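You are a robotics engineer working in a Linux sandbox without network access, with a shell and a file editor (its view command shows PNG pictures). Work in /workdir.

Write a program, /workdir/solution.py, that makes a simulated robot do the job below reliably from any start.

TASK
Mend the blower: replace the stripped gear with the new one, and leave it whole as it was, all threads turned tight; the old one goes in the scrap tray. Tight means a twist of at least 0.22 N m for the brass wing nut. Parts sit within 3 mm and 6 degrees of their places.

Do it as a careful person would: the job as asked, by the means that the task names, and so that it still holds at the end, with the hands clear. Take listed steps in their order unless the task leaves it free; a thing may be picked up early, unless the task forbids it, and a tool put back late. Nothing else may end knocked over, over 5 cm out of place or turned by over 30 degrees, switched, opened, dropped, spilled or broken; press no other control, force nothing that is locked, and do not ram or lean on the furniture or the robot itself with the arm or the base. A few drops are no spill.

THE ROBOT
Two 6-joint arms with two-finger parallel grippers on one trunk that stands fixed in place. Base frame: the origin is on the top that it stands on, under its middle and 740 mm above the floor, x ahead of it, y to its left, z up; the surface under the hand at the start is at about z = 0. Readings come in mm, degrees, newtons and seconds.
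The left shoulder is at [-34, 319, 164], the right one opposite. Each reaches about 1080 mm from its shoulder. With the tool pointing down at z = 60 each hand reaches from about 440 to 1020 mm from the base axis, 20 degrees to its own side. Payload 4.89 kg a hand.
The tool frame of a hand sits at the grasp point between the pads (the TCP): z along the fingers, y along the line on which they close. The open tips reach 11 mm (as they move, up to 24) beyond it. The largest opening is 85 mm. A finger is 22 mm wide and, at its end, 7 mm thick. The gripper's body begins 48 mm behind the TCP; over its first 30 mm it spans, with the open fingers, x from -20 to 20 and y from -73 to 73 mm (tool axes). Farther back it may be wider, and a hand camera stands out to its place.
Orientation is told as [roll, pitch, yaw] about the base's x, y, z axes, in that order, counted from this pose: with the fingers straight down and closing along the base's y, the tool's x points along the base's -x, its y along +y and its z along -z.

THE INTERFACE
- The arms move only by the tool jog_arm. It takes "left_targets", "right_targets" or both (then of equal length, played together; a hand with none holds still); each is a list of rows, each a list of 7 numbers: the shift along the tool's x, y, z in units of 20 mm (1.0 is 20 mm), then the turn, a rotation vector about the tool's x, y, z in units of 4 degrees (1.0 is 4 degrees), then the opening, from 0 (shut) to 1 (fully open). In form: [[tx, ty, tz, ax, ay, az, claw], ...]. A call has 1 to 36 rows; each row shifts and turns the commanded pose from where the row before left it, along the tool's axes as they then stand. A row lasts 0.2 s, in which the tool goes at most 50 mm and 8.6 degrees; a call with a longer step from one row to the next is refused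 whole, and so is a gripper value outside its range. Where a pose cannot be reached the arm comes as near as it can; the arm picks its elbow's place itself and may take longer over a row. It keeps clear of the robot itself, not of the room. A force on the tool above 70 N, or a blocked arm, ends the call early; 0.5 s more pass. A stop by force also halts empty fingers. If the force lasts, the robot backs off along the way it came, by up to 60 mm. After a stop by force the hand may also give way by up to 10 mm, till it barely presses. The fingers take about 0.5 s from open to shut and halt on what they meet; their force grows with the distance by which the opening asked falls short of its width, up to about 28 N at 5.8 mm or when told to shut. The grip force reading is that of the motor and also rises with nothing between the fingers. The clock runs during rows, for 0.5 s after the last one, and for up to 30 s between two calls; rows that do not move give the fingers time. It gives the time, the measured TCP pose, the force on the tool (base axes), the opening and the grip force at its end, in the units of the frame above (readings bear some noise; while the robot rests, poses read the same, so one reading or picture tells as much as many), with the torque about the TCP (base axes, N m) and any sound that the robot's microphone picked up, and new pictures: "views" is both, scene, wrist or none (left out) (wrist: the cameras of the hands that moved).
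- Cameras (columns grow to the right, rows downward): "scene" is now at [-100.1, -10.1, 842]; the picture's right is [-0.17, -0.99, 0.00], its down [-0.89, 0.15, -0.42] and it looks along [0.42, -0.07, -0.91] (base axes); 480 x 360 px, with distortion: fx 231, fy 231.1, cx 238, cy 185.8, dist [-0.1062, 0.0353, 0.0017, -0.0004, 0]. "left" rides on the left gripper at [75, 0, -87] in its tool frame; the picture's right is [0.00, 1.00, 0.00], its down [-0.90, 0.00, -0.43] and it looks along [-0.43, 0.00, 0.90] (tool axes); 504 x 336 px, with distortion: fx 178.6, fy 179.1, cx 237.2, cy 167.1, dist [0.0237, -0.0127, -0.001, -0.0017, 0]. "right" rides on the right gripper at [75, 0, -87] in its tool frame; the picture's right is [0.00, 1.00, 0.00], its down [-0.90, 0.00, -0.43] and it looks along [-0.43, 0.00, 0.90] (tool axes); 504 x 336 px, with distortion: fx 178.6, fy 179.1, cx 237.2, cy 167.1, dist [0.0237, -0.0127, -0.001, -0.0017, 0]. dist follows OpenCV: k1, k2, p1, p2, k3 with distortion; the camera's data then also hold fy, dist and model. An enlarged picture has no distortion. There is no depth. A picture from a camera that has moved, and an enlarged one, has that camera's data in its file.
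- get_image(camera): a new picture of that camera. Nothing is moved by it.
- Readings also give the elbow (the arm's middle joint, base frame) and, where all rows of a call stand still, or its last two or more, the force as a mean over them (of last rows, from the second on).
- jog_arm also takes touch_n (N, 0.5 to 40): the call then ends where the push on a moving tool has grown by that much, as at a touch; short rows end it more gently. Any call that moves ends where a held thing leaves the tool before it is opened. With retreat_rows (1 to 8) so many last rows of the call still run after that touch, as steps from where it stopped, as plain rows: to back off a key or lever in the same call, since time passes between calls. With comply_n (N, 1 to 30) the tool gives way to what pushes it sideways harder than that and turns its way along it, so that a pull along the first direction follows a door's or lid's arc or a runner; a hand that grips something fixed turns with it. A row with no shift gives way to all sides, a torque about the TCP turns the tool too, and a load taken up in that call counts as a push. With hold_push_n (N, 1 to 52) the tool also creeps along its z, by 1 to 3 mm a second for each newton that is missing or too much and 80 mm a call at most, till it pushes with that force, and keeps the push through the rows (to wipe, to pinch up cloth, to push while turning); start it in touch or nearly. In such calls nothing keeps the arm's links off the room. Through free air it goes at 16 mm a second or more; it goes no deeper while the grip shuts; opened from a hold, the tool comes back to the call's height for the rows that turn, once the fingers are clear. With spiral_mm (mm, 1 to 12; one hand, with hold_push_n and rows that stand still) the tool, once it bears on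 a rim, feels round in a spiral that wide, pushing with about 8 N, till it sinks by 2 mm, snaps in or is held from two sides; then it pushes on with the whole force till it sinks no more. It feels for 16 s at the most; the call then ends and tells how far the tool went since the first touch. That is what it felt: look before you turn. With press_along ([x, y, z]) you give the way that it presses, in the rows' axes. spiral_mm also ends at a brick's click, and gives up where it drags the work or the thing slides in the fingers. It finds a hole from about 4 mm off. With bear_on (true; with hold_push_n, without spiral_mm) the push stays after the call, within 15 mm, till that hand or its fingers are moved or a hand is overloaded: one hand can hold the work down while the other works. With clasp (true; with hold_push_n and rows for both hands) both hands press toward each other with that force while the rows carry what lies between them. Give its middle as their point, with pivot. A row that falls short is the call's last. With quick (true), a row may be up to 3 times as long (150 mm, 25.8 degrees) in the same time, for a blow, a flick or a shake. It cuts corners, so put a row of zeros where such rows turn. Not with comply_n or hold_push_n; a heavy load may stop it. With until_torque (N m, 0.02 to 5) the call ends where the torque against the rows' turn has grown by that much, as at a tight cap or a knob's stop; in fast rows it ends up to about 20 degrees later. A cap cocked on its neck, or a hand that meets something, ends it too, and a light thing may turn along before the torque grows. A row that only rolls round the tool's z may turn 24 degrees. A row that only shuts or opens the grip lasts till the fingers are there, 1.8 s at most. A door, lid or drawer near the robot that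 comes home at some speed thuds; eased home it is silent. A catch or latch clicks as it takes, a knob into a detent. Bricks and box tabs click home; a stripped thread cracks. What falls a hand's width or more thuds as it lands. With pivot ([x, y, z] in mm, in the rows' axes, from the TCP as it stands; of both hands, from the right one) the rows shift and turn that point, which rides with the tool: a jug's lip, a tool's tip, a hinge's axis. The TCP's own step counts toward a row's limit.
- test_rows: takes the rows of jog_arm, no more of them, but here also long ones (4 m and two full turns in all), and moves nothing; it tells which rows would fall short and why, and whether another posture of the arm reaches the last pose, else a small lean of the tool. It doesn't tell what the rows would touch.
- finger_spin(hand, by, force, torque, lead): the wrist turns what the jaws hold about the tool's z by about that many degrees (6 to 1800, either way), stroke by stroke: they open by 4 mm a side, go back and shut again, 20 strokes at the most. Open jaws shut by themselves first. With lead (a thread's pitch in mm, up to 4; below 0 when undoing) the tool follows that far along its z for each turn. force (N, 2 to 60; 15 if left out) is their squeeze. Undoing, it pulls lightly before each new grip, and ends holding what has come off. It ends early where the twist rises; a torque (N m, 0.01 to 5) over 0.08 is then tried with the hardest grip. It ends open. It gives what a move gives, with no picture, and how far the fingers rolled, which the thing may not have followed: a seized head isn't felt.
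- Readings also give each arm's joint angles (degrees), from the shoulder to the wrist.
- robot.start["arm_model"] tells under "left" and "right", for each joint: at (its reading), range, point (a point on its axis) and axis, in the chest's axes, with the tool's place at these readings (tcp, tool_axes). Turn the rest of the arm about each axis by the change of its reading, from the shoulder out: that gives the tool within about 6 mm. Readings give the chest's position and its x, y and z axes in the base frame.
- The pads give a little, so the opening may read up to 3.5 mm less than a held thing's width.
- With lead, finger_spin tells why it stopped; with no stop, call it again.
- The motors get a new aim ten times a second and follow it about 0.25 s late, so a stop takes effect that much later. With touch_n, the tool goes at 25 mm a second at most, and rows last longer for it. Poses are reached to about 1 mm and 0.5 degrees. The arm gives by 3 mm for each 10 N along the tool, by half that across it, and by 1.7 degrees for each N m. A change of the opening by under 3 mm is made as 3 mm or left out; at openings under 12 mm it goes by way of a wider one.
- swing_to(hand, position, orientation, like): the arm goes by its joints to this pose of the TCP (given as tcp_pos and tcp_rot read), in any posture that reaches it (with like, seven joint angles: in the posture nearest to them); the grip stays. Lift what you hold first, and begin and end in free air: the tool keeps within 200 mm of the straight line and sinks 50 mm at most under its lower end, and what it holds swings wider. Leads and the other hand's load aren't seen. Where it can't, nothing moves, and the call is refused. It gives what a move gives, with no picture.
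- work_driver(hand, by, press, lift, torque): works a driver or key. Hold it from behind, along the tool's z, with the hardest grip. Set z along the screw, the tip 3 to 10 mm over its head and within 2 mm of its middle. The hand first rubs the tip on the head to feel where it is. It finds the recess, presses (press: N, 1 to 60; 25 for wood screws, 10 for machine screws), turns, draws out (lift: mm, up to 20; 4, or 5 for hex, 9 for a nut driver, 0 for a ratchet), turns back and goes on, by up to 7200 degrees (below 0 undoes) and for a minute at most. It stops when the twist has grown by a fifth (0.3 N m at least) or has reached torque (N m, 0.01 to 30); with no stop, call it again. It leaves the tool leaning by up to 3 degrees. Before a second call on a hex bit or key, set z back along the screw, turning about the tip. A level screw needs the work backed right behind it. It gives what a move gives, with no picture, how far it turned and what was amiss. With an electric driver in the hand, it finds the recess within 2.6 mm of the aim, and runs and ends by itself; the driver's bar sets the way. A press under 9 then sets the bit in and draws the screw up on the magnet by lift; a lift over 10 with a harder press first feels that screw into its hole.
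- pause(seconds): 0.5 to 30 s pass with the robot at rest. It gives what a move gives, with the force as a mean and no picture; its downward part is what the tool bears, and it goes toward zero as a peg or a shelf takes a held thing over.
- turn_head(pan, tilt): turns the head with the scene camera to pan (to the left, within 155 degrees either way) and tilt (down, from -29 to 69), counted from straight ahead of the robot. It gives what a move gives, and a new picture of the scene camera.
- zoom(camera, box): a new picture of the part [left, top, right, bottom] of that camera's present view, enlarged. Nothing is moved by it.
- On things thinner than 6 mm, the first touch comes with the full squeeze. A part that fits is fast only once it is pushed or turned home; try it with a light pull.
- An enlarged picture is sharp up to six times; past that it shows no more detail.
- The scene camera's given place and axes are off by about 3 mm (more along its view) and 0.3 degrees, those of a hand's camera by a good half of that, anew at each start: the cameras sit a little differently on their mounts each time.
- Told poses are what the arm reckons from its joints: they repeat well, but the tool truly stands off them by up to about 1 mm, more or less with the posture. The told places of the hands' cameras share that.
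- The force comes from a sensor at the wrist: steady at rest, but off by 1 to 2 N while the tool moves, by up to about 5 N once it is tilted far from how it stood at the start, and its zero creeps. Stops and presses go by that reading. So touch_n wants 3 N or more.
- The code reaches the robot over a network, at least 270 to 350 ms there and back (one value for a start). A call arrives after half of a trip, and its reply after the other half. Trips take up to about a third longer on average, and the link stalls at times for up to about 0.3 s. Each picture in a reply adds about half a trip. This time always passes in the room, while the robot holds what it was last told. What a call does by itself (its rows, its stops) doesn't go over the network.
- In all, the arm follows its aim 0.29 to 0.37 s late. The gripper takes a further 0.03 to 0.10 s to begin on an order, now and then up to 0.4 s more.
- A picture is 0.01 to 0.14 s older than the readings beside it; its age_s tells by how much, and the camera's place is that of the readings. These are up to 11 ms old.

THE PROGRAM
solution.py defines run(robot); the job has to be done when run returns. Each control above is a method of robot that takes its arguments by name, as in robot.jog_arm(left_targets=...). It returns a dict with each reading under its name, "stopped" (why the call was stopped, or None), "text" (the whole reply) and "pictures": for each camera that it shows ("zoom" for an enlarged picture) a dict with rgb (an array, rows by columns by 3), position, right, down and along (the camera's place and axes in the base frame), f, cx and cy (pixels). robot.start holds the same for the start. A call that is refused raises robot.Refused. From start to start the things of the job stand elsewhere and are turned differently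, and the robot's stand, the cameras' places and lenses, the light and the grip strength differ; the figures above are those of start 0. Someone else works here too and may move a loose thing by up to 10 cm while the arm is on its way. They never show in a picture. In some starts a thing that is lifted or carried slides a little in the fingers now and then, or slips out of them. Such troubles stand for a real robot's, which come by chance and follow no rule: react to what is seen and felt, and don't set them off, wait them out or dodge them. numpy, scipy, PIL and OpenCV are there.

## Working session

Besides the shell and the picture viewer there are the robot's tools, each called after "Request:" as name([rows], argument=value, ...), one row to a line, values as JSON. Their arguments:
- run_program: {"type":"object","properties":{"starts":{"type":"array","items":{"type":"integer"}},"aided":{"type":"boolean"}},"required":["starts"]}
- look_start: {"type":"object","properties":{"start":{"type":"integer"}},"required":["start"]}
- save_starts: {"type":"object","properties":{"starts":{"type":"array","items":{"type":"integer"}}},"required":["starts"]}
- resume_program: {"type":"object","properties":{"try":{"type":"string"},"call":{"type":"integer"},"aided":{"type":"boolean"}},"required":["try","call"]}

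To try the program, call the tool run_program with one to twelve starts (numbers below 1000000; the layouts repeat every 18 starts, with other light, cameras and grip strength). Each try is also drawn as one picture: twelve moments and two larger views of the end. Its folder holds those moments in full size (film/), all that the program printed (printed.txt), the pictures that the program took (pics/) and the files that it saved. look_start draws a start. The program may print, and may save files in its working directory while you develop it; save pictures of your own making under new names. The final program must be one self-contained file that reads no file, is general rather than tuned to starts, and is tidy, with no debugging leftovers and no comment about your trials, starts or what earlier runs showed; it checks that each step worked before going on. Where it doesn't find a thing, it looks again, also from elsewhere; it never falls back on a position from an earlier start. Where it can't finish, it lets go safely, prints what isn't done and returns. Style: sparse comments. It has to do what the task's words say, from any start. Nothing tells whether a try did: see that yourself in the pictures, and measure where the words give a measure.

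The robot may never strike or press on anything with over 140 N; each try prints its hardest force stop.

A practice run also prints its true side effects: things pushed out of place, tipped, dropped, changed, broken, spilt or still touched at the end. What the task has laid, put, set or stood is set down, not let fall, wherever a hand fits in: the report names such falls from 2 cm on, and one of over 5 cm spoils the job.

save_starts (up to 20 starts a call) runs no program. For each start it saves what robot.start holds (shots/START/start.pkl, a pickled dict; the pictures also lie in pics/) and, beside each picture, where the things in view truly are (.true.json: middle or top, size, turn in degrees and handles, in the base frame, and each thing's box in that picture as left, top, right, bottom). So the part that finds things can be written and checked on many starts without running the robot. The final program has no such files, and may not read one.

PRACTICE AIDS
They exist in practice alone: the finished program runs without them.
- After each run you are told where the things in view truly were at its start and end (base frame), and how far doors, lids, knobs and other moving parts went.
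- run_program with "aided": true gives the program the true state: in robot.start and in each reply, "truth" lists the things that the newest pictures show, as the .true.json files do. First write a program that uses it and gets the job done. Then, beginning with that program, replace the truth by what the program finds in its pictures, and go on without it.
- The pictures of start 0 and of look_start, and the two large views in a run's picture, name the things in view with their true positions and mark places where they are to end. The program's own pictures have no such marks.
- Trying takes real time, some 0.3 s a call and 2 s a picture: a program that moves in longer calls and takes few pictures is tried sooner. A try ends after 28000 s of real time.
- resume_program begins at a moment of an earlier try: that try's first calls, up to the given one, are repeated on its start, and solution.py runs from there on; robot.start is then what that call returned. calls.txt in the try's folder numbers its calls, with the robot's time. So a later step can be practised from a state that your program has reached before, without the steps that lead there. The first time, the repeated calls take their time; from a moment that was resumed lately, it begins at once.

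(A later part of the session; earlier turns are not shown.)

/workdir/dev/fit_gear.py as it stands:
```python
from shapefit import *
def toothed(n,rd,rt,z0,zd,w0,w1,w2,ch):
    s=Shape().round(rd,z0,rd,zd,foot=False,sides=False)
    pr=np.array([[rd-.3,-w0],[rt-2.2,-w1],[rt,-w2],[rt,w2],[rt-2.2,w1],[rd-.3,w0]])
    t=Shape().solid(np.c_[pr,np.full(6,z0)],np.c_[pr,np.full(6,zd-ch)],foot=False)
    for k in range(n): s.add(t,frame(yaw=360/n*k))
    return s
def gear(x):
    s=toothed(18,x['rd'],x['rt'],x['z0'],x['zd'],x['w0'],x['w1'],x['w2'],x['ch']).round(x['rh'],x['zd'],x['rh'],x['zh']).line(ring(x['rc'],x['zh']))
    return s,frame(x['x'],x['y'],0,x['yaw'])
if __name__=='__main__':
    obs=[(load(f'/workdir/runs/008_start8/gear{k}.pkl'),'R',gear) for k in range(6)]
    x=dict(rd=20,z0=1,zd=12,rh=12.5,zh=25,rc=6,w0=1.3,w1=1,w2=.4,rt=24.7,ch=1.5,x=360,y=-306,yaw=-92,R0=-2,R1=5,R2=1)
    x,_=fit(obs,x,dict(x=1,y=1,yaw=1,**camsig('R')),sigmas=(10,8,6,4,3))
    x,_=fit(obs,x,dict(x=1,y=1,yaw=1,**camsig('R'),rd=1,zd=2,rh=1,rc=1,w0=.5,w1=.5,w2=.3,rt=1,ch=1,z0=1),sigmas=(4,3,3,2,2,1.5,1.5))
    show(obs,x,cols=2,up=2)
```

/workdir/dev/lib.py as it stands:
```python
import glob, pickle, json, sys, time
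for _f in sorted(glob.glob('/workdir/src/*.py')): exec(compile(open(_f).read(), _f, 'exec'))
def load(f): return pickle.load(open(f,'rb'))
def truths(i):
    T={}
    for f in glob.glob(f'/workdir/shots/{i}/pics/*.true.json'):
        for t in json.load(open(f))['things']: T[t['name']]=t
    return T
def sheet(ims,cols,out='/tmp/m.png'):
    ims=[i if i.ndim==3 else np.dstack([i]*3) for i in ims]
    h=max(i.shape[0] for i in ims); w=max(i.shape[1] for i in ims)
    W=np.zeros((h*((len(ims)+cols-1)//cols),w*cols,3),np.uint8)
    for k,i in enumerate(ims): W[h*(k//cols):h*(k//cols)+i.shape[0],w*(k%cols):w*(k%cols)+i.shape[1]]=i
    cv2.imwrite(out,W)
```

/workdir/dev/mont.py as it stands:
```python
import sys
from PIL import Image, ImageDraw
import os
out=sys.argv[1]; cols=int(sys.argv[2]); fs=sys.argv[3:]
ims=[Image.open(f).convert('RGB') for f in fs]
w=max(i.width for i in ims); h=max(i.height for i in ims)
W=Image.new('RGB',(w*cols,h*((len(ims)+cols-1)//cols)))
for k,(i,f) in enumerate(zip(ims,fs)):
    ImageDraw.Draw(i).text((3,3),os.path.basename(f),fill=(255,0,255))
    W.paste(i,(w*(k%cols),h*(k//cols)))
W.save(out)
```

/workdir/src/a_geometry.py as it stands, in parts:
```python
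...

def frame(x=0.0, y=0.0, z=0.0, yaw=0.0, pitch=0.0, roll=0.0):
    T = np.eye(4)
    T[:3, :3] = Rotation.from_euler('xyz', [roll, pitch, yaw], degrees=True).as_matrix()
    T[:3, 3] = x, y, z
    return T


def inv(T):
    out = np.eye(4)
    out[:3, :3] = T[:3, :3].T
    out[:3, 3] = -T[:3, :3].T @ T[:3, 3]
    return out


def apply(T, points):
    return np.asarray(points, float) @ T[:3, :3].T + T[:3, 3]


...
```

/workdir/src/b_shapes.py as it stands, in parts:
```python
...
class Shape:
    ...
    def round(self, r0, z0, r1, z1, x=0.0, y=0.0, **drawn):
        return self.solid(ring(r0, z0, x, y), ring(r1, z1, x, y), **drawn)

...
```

Request:
save_starts(starts=[36,37,38,39,40,41,42,43,44,45,46,47,48,49,50,51,52,53])

```text
shots/36: start.pkl, pics/000_scene.true.json, pics/000_right.true.json, pics/000_left.true.json
shots/37: start.pkl, pics/000_scene.true.json, pics/000_right.true.json, pics/000_left.true.json
shots/38: start.pkl, pics/000_scene.true.json, pics/000_right.true.json, pics/000_left.true.json
shots/39: start.pkl, pics/000_scene.true.json, pics/000_right.true.json, pics/000_left.true.json
shots/40: start.pkl, pics/000_scene.true.json, pics/000_right.true.json, pics/000_left.true.json
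shots/41: start.pkl, pics/000_scene.true.json, pics/000_right.true.json, pics/000_left.true.json
shots/42: start.pkl, pics/000_scene.true.json, pics/000_right.true.json, pics/000_left.true.json
shots/43: start.pkl, pics/000_scene.true.json, pics/000_right.true.json, pics/000_left.true.json
shots/44: start.pkl, pics/000_scene.true.json, pics/000_right.true.json, pics/000_left.true.json
shots/45: start.pkl, pics/000_scene.true.json, pics/000_right.true.json, pics/000_left.true.json
shots/46: start.pkl, pics/000_scene.true.json, pics/000_right.true.json, pics/000_left.true.json
shots/47: start.pkl, pics/000_scene.true.json, pics/000_right.true.json, pics/000_left.true.json
shots/48: start.pkl, pics/000_scene.true.json, pics/000_right.true.json, pics/000_left.true.json
shots/49: start.pkl, pics/000_scene.true.json, pics/000_right.true.json, pics/000_left.true.json
shots/50: start.pkl, pics/000_scene.true.json, pics/000_right.true.json, pics/000_left.true.json
start 51: the simulator could not run this start; take another
shots/52: start.pkl, pics/000_scene.true.json, pics/000_right.true.json, pics/000_left.true.json
shots/53: start.pkl, pics/000_scene.true.json, pics/000_right.true.json, pics/000_left.true.json
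```

```bash
cd /workdir && python3 - <<'EOF'
import re
s=open('src/a_geometry.py').read()
old=s[s.index("def frame("):s.index("def inv(")]
new='''def frame(x=0.0, y=0.0, z=0.0, yaw=0.0, pitch=0.0, roll=0.0):
    angles = np.radians([yaw, pitch, roll])
    (cy, cp, cr), (sy, sp, sr) = np.cos(angles), np.sin(angles)
    return np.array([[cy * cp, cy * sp * sr - sy * cr, cy * sp * cr + sy * sr, x],
                     [sy * cp, sy * sp * sr + cy * cr, sy * sp * cr - cy * sr, y],
                     [-sp, cp * sr, cp * cr, z],
                     [0, 0, 0, 1]])


'''
open('src/a_geometry.py','w').write(s.replace(old,new))
EOF
cat > dev/t_col.py <<'EOF'
from lib import *
import os
def camT(pic):
    T=np.eye(4); T[:3,:3]=Rotation.from_matrix(np.c_[pic['right'],pic['down'],pic['along']]).as_matrix(); T[:3,3]=pic['position']; return T
def proj(pic,P):
    q=apply(inv(camT(pic)),P); x,y=q[:,0]/q[:,2],q[:,1]/q[:,2]
    k1,k2,p1,p2,k3=pic['dist']; r2=x*x+y*y; f=1+k1*r2+k2*r2*r2
    x,y=x*f+2*p1*x*y+p2*(r2+2*x*x), y*f+p1*(r2+2*y*y)+2*p2*x*y
    return np.c_[pic['f']*x+pic['cx'], pic.get('fy',pic['f'])*y+pic['cy']]
ims=[]
for i in list(range(18,54,3))+[19,29,35,0,7,5]:
    if not os.path.exists(f'/workdir/shots/{i}/start.pkl'): continue
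    p=load(f'/workdir/shots/{i}/start.pkl')['pictures']['scene']
    X,Y=np.meshgrid(np.arange(850,-250,-5),np.arange(800,-800,-5),indexing='ij')
    uv=proj(p,np.c_[X.ravel(),Y.ravel(),0*X.ravel()]).reshape(*X.shape,2).astype(np.float32)
    im=cv2.remap(p['rgb'],uv[...,0],uv[...,1],cv2.INTER_LINEAR)
    L=np.log(cv2.GaussianBlur(im.astype(np.float32),(0,0),1)+3)
    ch=np.dstack([128+500*(L[...,2]-L[...,1]+.1),0*L[...,0]+128,128+700*(L[...,0]-L[...,1])]).clip(0,255).astype(np.uint8)
    ims+=[im[...,::-1],ch]
sheet(ims,6)
EOF
cd dev && python3 t_col.py
```

```text
(no output)
```

View /tmp/m.png

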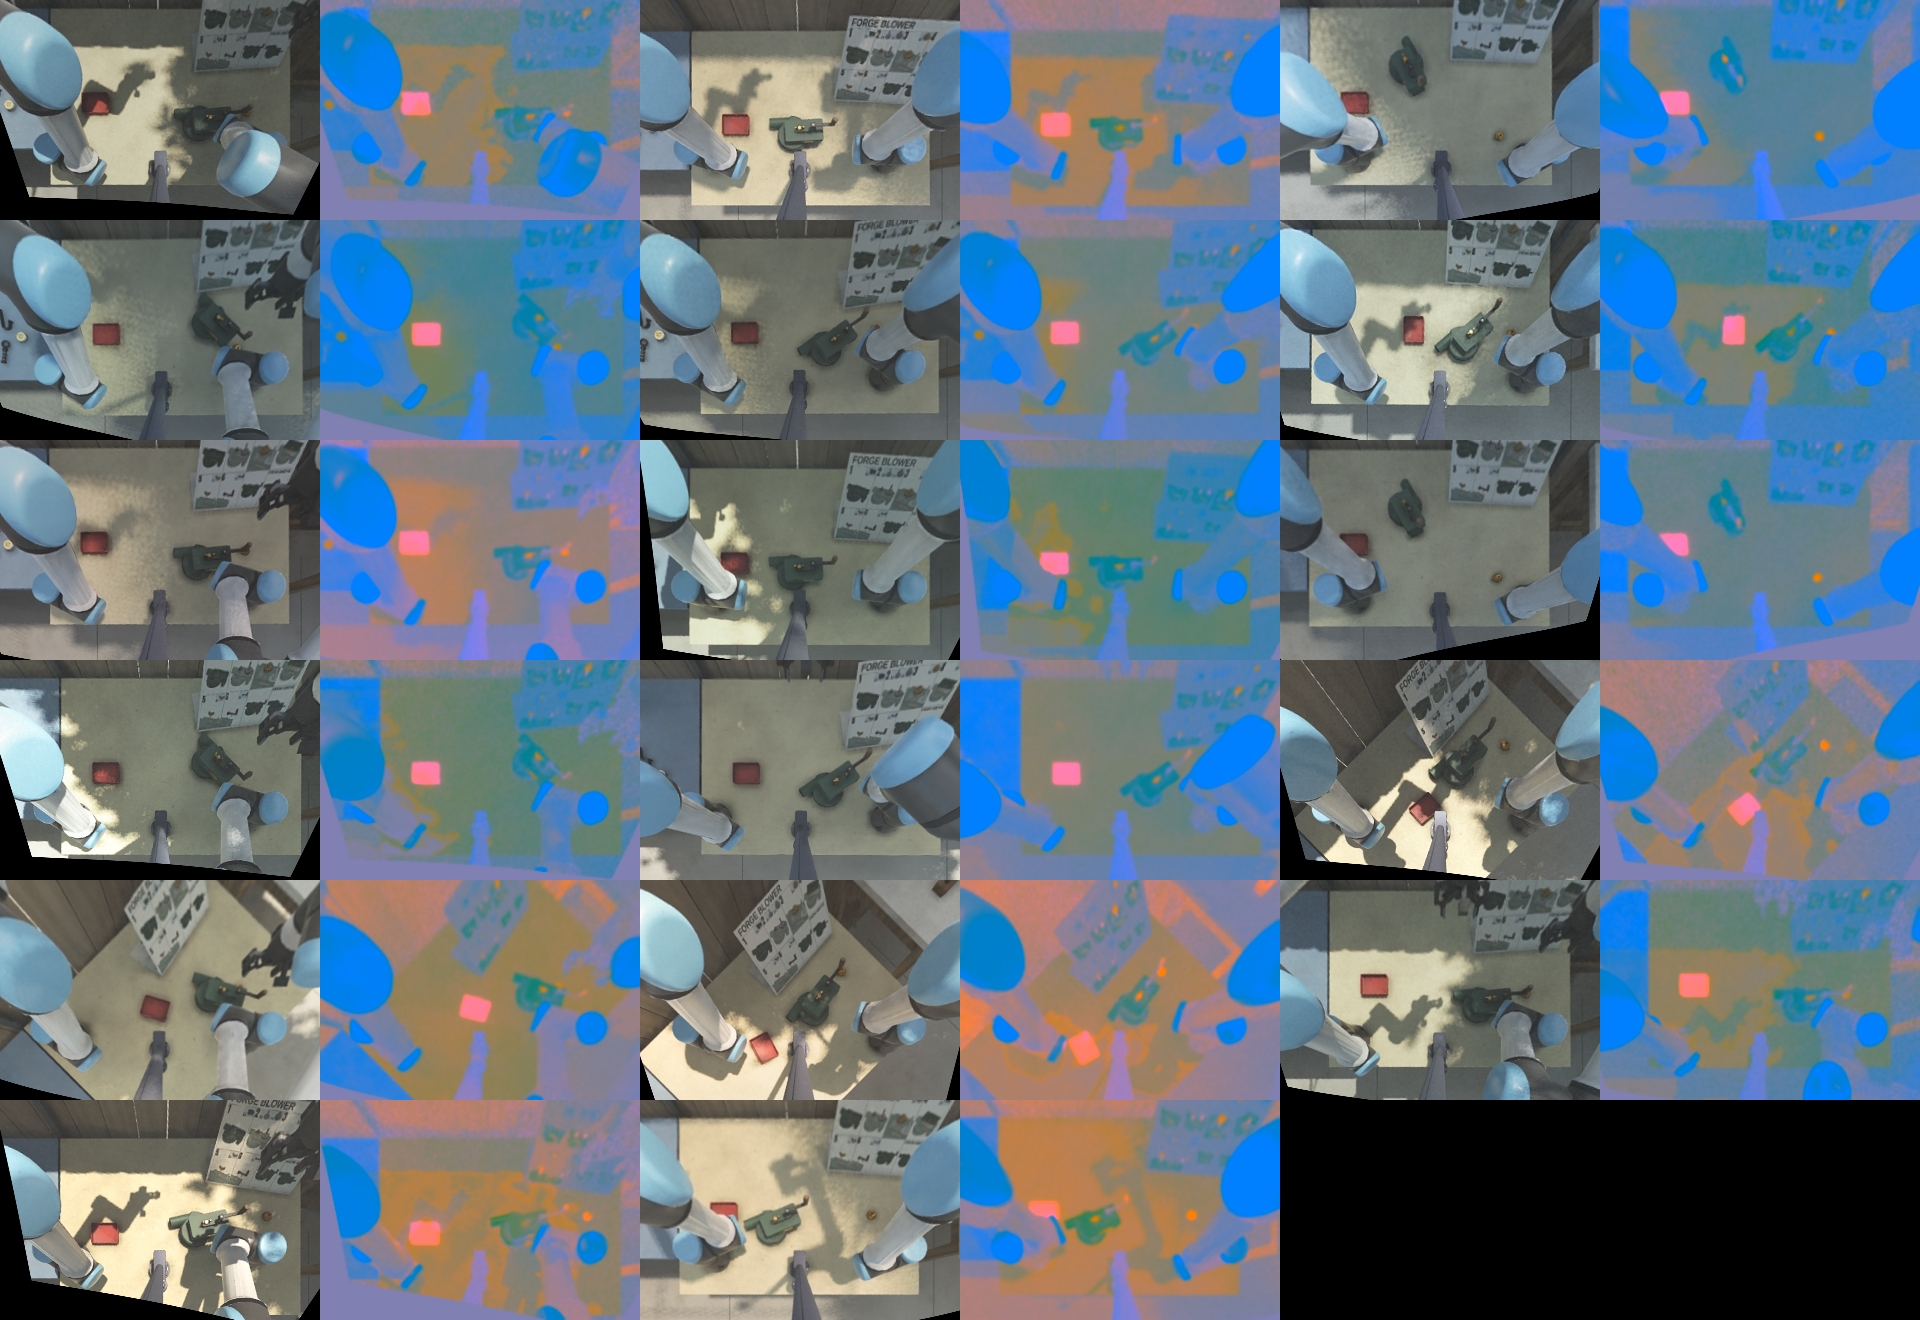

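```bash
cd /workdir/dev && cat > t_col2.py <<'EOF'
from lib import *
import os
exec(open('t_col.py').read().split('ims=[]')[0].split('import os')[1])
for i in range(18):
    print(i,[ [ (truths(j).get(n) or {}).get('centre',(truths(j).get(n) or {}).get('top')) for n in ('brass wing nut','new gear','scrap tray','leaflet')] for j in (i,i+18)][1]==[ (truths(i).get(n) or {}).get('centre',(truths(i).get(n) or {}).get('top')) for n in ('brass wing nut','new gear','scrap tray','leaflet')], end=' ')
print()
ims=[]
for i in list(range(18,54,3))+[19,29,35,0,7,5,37,47,53,2,9,16,26]:
    if not os.path.exists(f'/workdir/shots/{i}/start.pkl'): continue
    p=load(f'/workdir/shots/{i}/start.pkl')['pictures']['scene']
    X,Y=np.meshgrid(np.arange(850,-250,-5),np.arange(800,-800,-5),indexing='ij')
    uv=proj(p,np.c_[X.ravel(),Y.ravel(),0*X.ravel()]).reshape(*X.shape,2).astype(np.float32)
    im=cv2.remap(p['rgb'],uv[...,0],uv[...,1],cv2.INTER_LINEAR)
    L=np.log(cv2.GaussianBlur(im.astype(np.float32),(0,0),1)+3)
    g=L[...,1]-0.52*L[...,0]-0.48*L[...,2]
    near=(X>100)&(X<450)&(abs(Y)<400)
    med=np.median(g[near]); print(i,round(float(med),3),np.percentile(g[near],[25,75,98]).round(3))
    ims+=[cv2.applyColorMap((128+1300*(g-med)).clip(0,255).astype(np.uint8),cv2.COLORMAP_TURBO)]
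sheet(ims,6)
EOF
python3 t_col2.py
```

```text
0 True 1 True 2 False 3 False 4 True 5 False 6 False 7 True 8 False 9 True 10 False 11 False 12 True 13 False 14 True 15 True 16 False 17 True 
18 0.061 [0.057 0.067 0.096]
21 0.053 [0.046 0.056 0.115]
24 0.056 [0.053 0.06  0.082]
27 0.074 [0.069 0.082 0.114]
30 0.063 [0.056 0.067 0.099]
33 0.068 [0.061 0.075 0.12 ]
36 0.04 [0.035 0.044 0.086]
39 0.087 [0.075 0.091 0.124]
42 0.057 [0.053 0.06  0.08 ]
45 0.082 [0.076 0.086 0.108]
48 0.065 [0.06  0.068 0.111]
19 0.053 [0.046 0.059 0.083]
29 0.068 [0.063 0.073 0.124]
35 0.054 [0.048 0.058 0.095]
0 0.069 [0.063 0.078 0.105]
7 0.062 [0.053 0.067 0.108]
5 0.057 [0.049 0.062 0.133]
37 0.089 [0.085 0.094 0.136]
47 0.041 [0.036 0.045 0.083]
53 0.071 [0.066 0.075 0.105]
2 0.042 [0.038 0.046 0.074]
9 0.062 [0.046 0.066 0.097]
16 0.062 [0.057 0.067 0.092]
26 0.064 [0.06  0.068 0.137]
```

View /tmp/m.png

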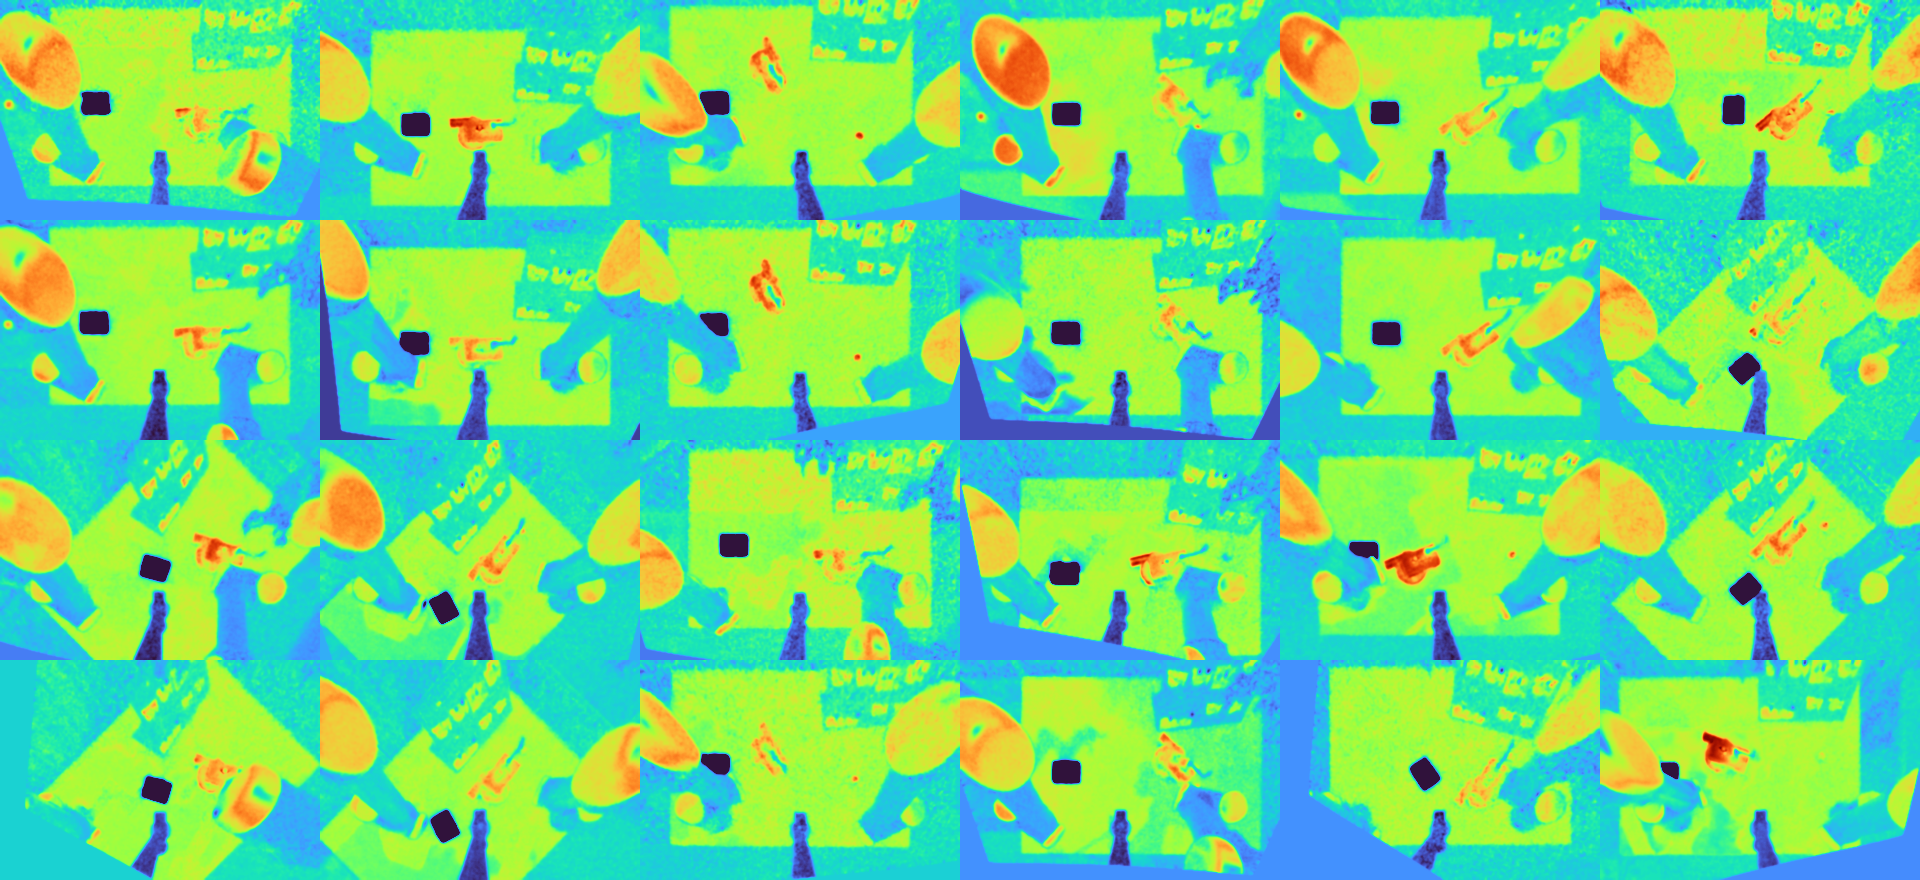

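```bash
cd /workdir/dev && python3 -c "
import pickle
for f in ('xtop.pkl','xopen.pkl'):
    x=pickle.load(open(f,'rb')); print({k:round(float(v),2) for k,v in x.items()})
from lib import *
for i in (2,3,5,10,13):
    for j in (i,i+18): print(j,{n:(t.get('centre') or t.get('top'),t['yaw']) for n,t in truths(j).items() if n in ('brass wing nut','new gear','scrap tray','leaflet')})
"; python3 fit_gear.py
```

```text
{'n0': 9.7, 'n1': 7.57, 'nh': 12.41, 'nb': 4.21, 'za': 2.51, 'xb': 17.21, 'zb': 6.2, 'xt': 19.94, 'zc': 12.7, 'zt': 21.18, 'xe': 13.86, 'zf': 13.63, 'wt': 2.31, 'c0': -65.94, 'c1': 105.89, 'cw': 48.06, 'cb': 4.08, 'ct': 3.9, 'cr': 9.04, 'r0': -16.89, 'r1': 72.59, 'rw': 12.92, 'rr': 6.66, 'h0': 4.55, 'h1': 7.52, 'kw': 9.91, 'kh': 17.65, 'kr': 3.93, 'ks': 5.1, 'al': 91.33, 'aw': 6.78, 'a0': 8.85, 'a1': 13.11, 'g0': 9.74, 'g1': 11.32, 'gz': 52.98, 'g2': 8.06, 'gx': 83.37, 'kx': -0.36, 'kz': 124.76, 'kp': 2.98, 'sr': 7.05, 'x': 336.74, 'y': 158.7, 'yaw': -110.11, 'R0': -1.03, 'R1': 2.5, 'R2': 4.42, 'R3': 0.04, 'R4': -0.03, 'R5': 0.18, 'nx': 359.55, 'ny': 340.91, 'nyaw': -90.89, 'cx': 461.57, 'cy': 73.77, 'cyaw': -136.44, 'tx': 477.31, 'ty': 300.54, 'tz': 0.55, 'tyaw': -87.28, 'tp': 5.03, 'L0': 0.41, 'L1': -0.79, 'L2': 1.83, 'L3': -0.29, 'L4': -0.19, 'L5': -0.04}
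{'fr': 70.72, 'f0': 11.01, 'f1': 44.75, 'fx': -33.61, 'fy': -3.31, 'br': 71.03, 'bz': 6.16, 'nr': 22.96, 'n0': -142.87, 'ny': 64.37, 'nz': 23.33, 'b0': -64.88, 'b1': 104.93, 'bw': 47.31, 't': 5.0, 'bt': 81.98, 'bc': 8.22, 'wd': 32.34, 'wt': 36.91, 'wz': 66.11, 'pd': 12.08, 'pt': 17.11, 'ph': 9.04, 'pb': 4.4, 'wh': 12.2, 'whz': 75.18, 'sr': 6.84, 'sz': 124.6, 'sq': 4.46, 'sq2': 3.14, 'tr': 3.95, 'tr2': 3.2, 'x': 337.91, 'y': 159.14, 'yaw': -110.07, 'tl': 65.03, 'tw': 49.97, 'tz': 23.14, 'tc': 8.11, 'trx': 277.38, 'tryaw': -89.94, 'try': 470.57, 'R0': -1.03, 'R1': 2.5, 'R2': 4.42, 'R3': 0.04, 'R4': -0.03, 'R5': 0.18, 'L0': 0.6, 'L1': -0.18, 'L2': 2.35, 'L3': -0.11, 'L4': -0.21, 'L5': -0.2}
2 {'new gear': ([259.0, -270.0, 13.0], -100.0), 'brass wing nut': ([359.0, 152.0, 113.0], -143.0), 'scrap tray': ([327.0, 420.0, 12.0], -90.0), 'leaflet': ([619.0, -315.0, 133.0], -86.0)}
20 {'new gear': ([259.0, -270.0, 13.0], -100.0), 'brass wing nut': ([359.0, 152.0, 113.0], -143.0), 'scrap tray': ([327.0, 420.0, 12.0], -90.0)}
3 {'new gear': ([226.0, -452.0, 13.0], -96.0), 'brass wing nut': ([174.0, 2.0, 113.0], -87.0), 'scrap tray': ([227.0, 320.0, 4.0], -90.0), 'leaflet': ([437.0, -381.0, 133.0], -93.0)}
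21 {'brass wing nut': ([174.0, 2.0, 113.0], -87.0), 'scrap tray': ([227.0, 320.0, 4.0], -90.0), 'leaflet': ([437.0, -381.0, 133.0], -93.0)}
5 {'new gear': ([272.0, -359.0, 13.0], -93.0), 'brass wing nut': ([208.0, 105.0, 113.0], -67.0), 'scrap tray': ([277.0, 370.0, 4.0], -90.0), 'leaflet': ([575.0, -353.0, 133.0], -94.0)}
23 {'new gear': ([272.0, -359.0, 13.0], -93.0), 'brass wing nut': ([208.0, 105.0, 113.0], -67.0), 'scrap tray': ([277.0, 370.0, 12.0], -90.0)}
10 {'brass wing nut': ([217.0, 9.0, 113.0], -87.0), 'scrap tray': ([177.0, 270.0, 4.0], -90.0), 'leaflet': ([441.0, -450.0, 133.0], -92.0)}
28 {'new gear': ([262.0, -504.0, 13.0], -90.0), 'brass wing nut': ([217.0, 9.0, 113.0], -87.0), 'scrap tray': ([177.0, 270.0, 4.0], -90.0), 'leaflet': ([441.0, -450.0, 133.0], -92.0)}
13 {'new gear': ([168.0, -340.0, 13.0], -97.0), 'brass wing nut': ([260.0, 127.0, 113.0], -118.0), 'scrap tray': ([277.0, 420.0, 12.0], -90.0), 'leaflet': ([621.0, -185.0, 133.0], -91.0)}
31 {'new gear': ([168.0, -341.0, 13.0], -97.0), 'brass wing nut': ([260.0, 127.0, 113.0], -118.0), 'scrap tray': ([277.0, 420.0, 4.0], -90.0), 'leaflet': ([621.0, -185.0, 133.0], -91.0)}
rms 1.3841013960192732 inl 0.6033496344799286
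x=359.24±0.04, y=-305.49±0.04, yaw=-92.12±0.11, R0=-1.10±0.44, R1=2.49±0.48, R2=4.34±0.15, R3=0.06±0.18, R4=0.02±0.17, R5=0.11±0.06
rms 0.6074373202404157 inl 0.6367641466165812
x=359.28±0.02, y=-305.50±0.02, yaw=-92.13±0.06, R0=-1.18±0.25, R1=2.61±0.28, R2=4.81±0.12, R3=0.12±0.10, R4=0.05±0.10, R5=0.14±0.03, rd=19.65±0.03, zd=12.00±0.16, rh=12.03±0.03, rc=5.14±0.05, w0=1.72±0.05, w1=1.47±0.04, w2=0.47±0.06, rt=24.73±0.05, ch=1.44±0.15, z0=0.98±0.22
```

```bash
cd /workdir/runs/008_start8 && python3 ../../dev/mont.py /tmp/m.png 4 oldheld0_full.png oldheld0.png oldheld1.png open0.png open1.png gear0.png gear3.png nut0.png ../006_start8/a.png ../006_start8/c.png ../006_start8/d.png ../004_start8/c.png
```

```text
(no output)
```

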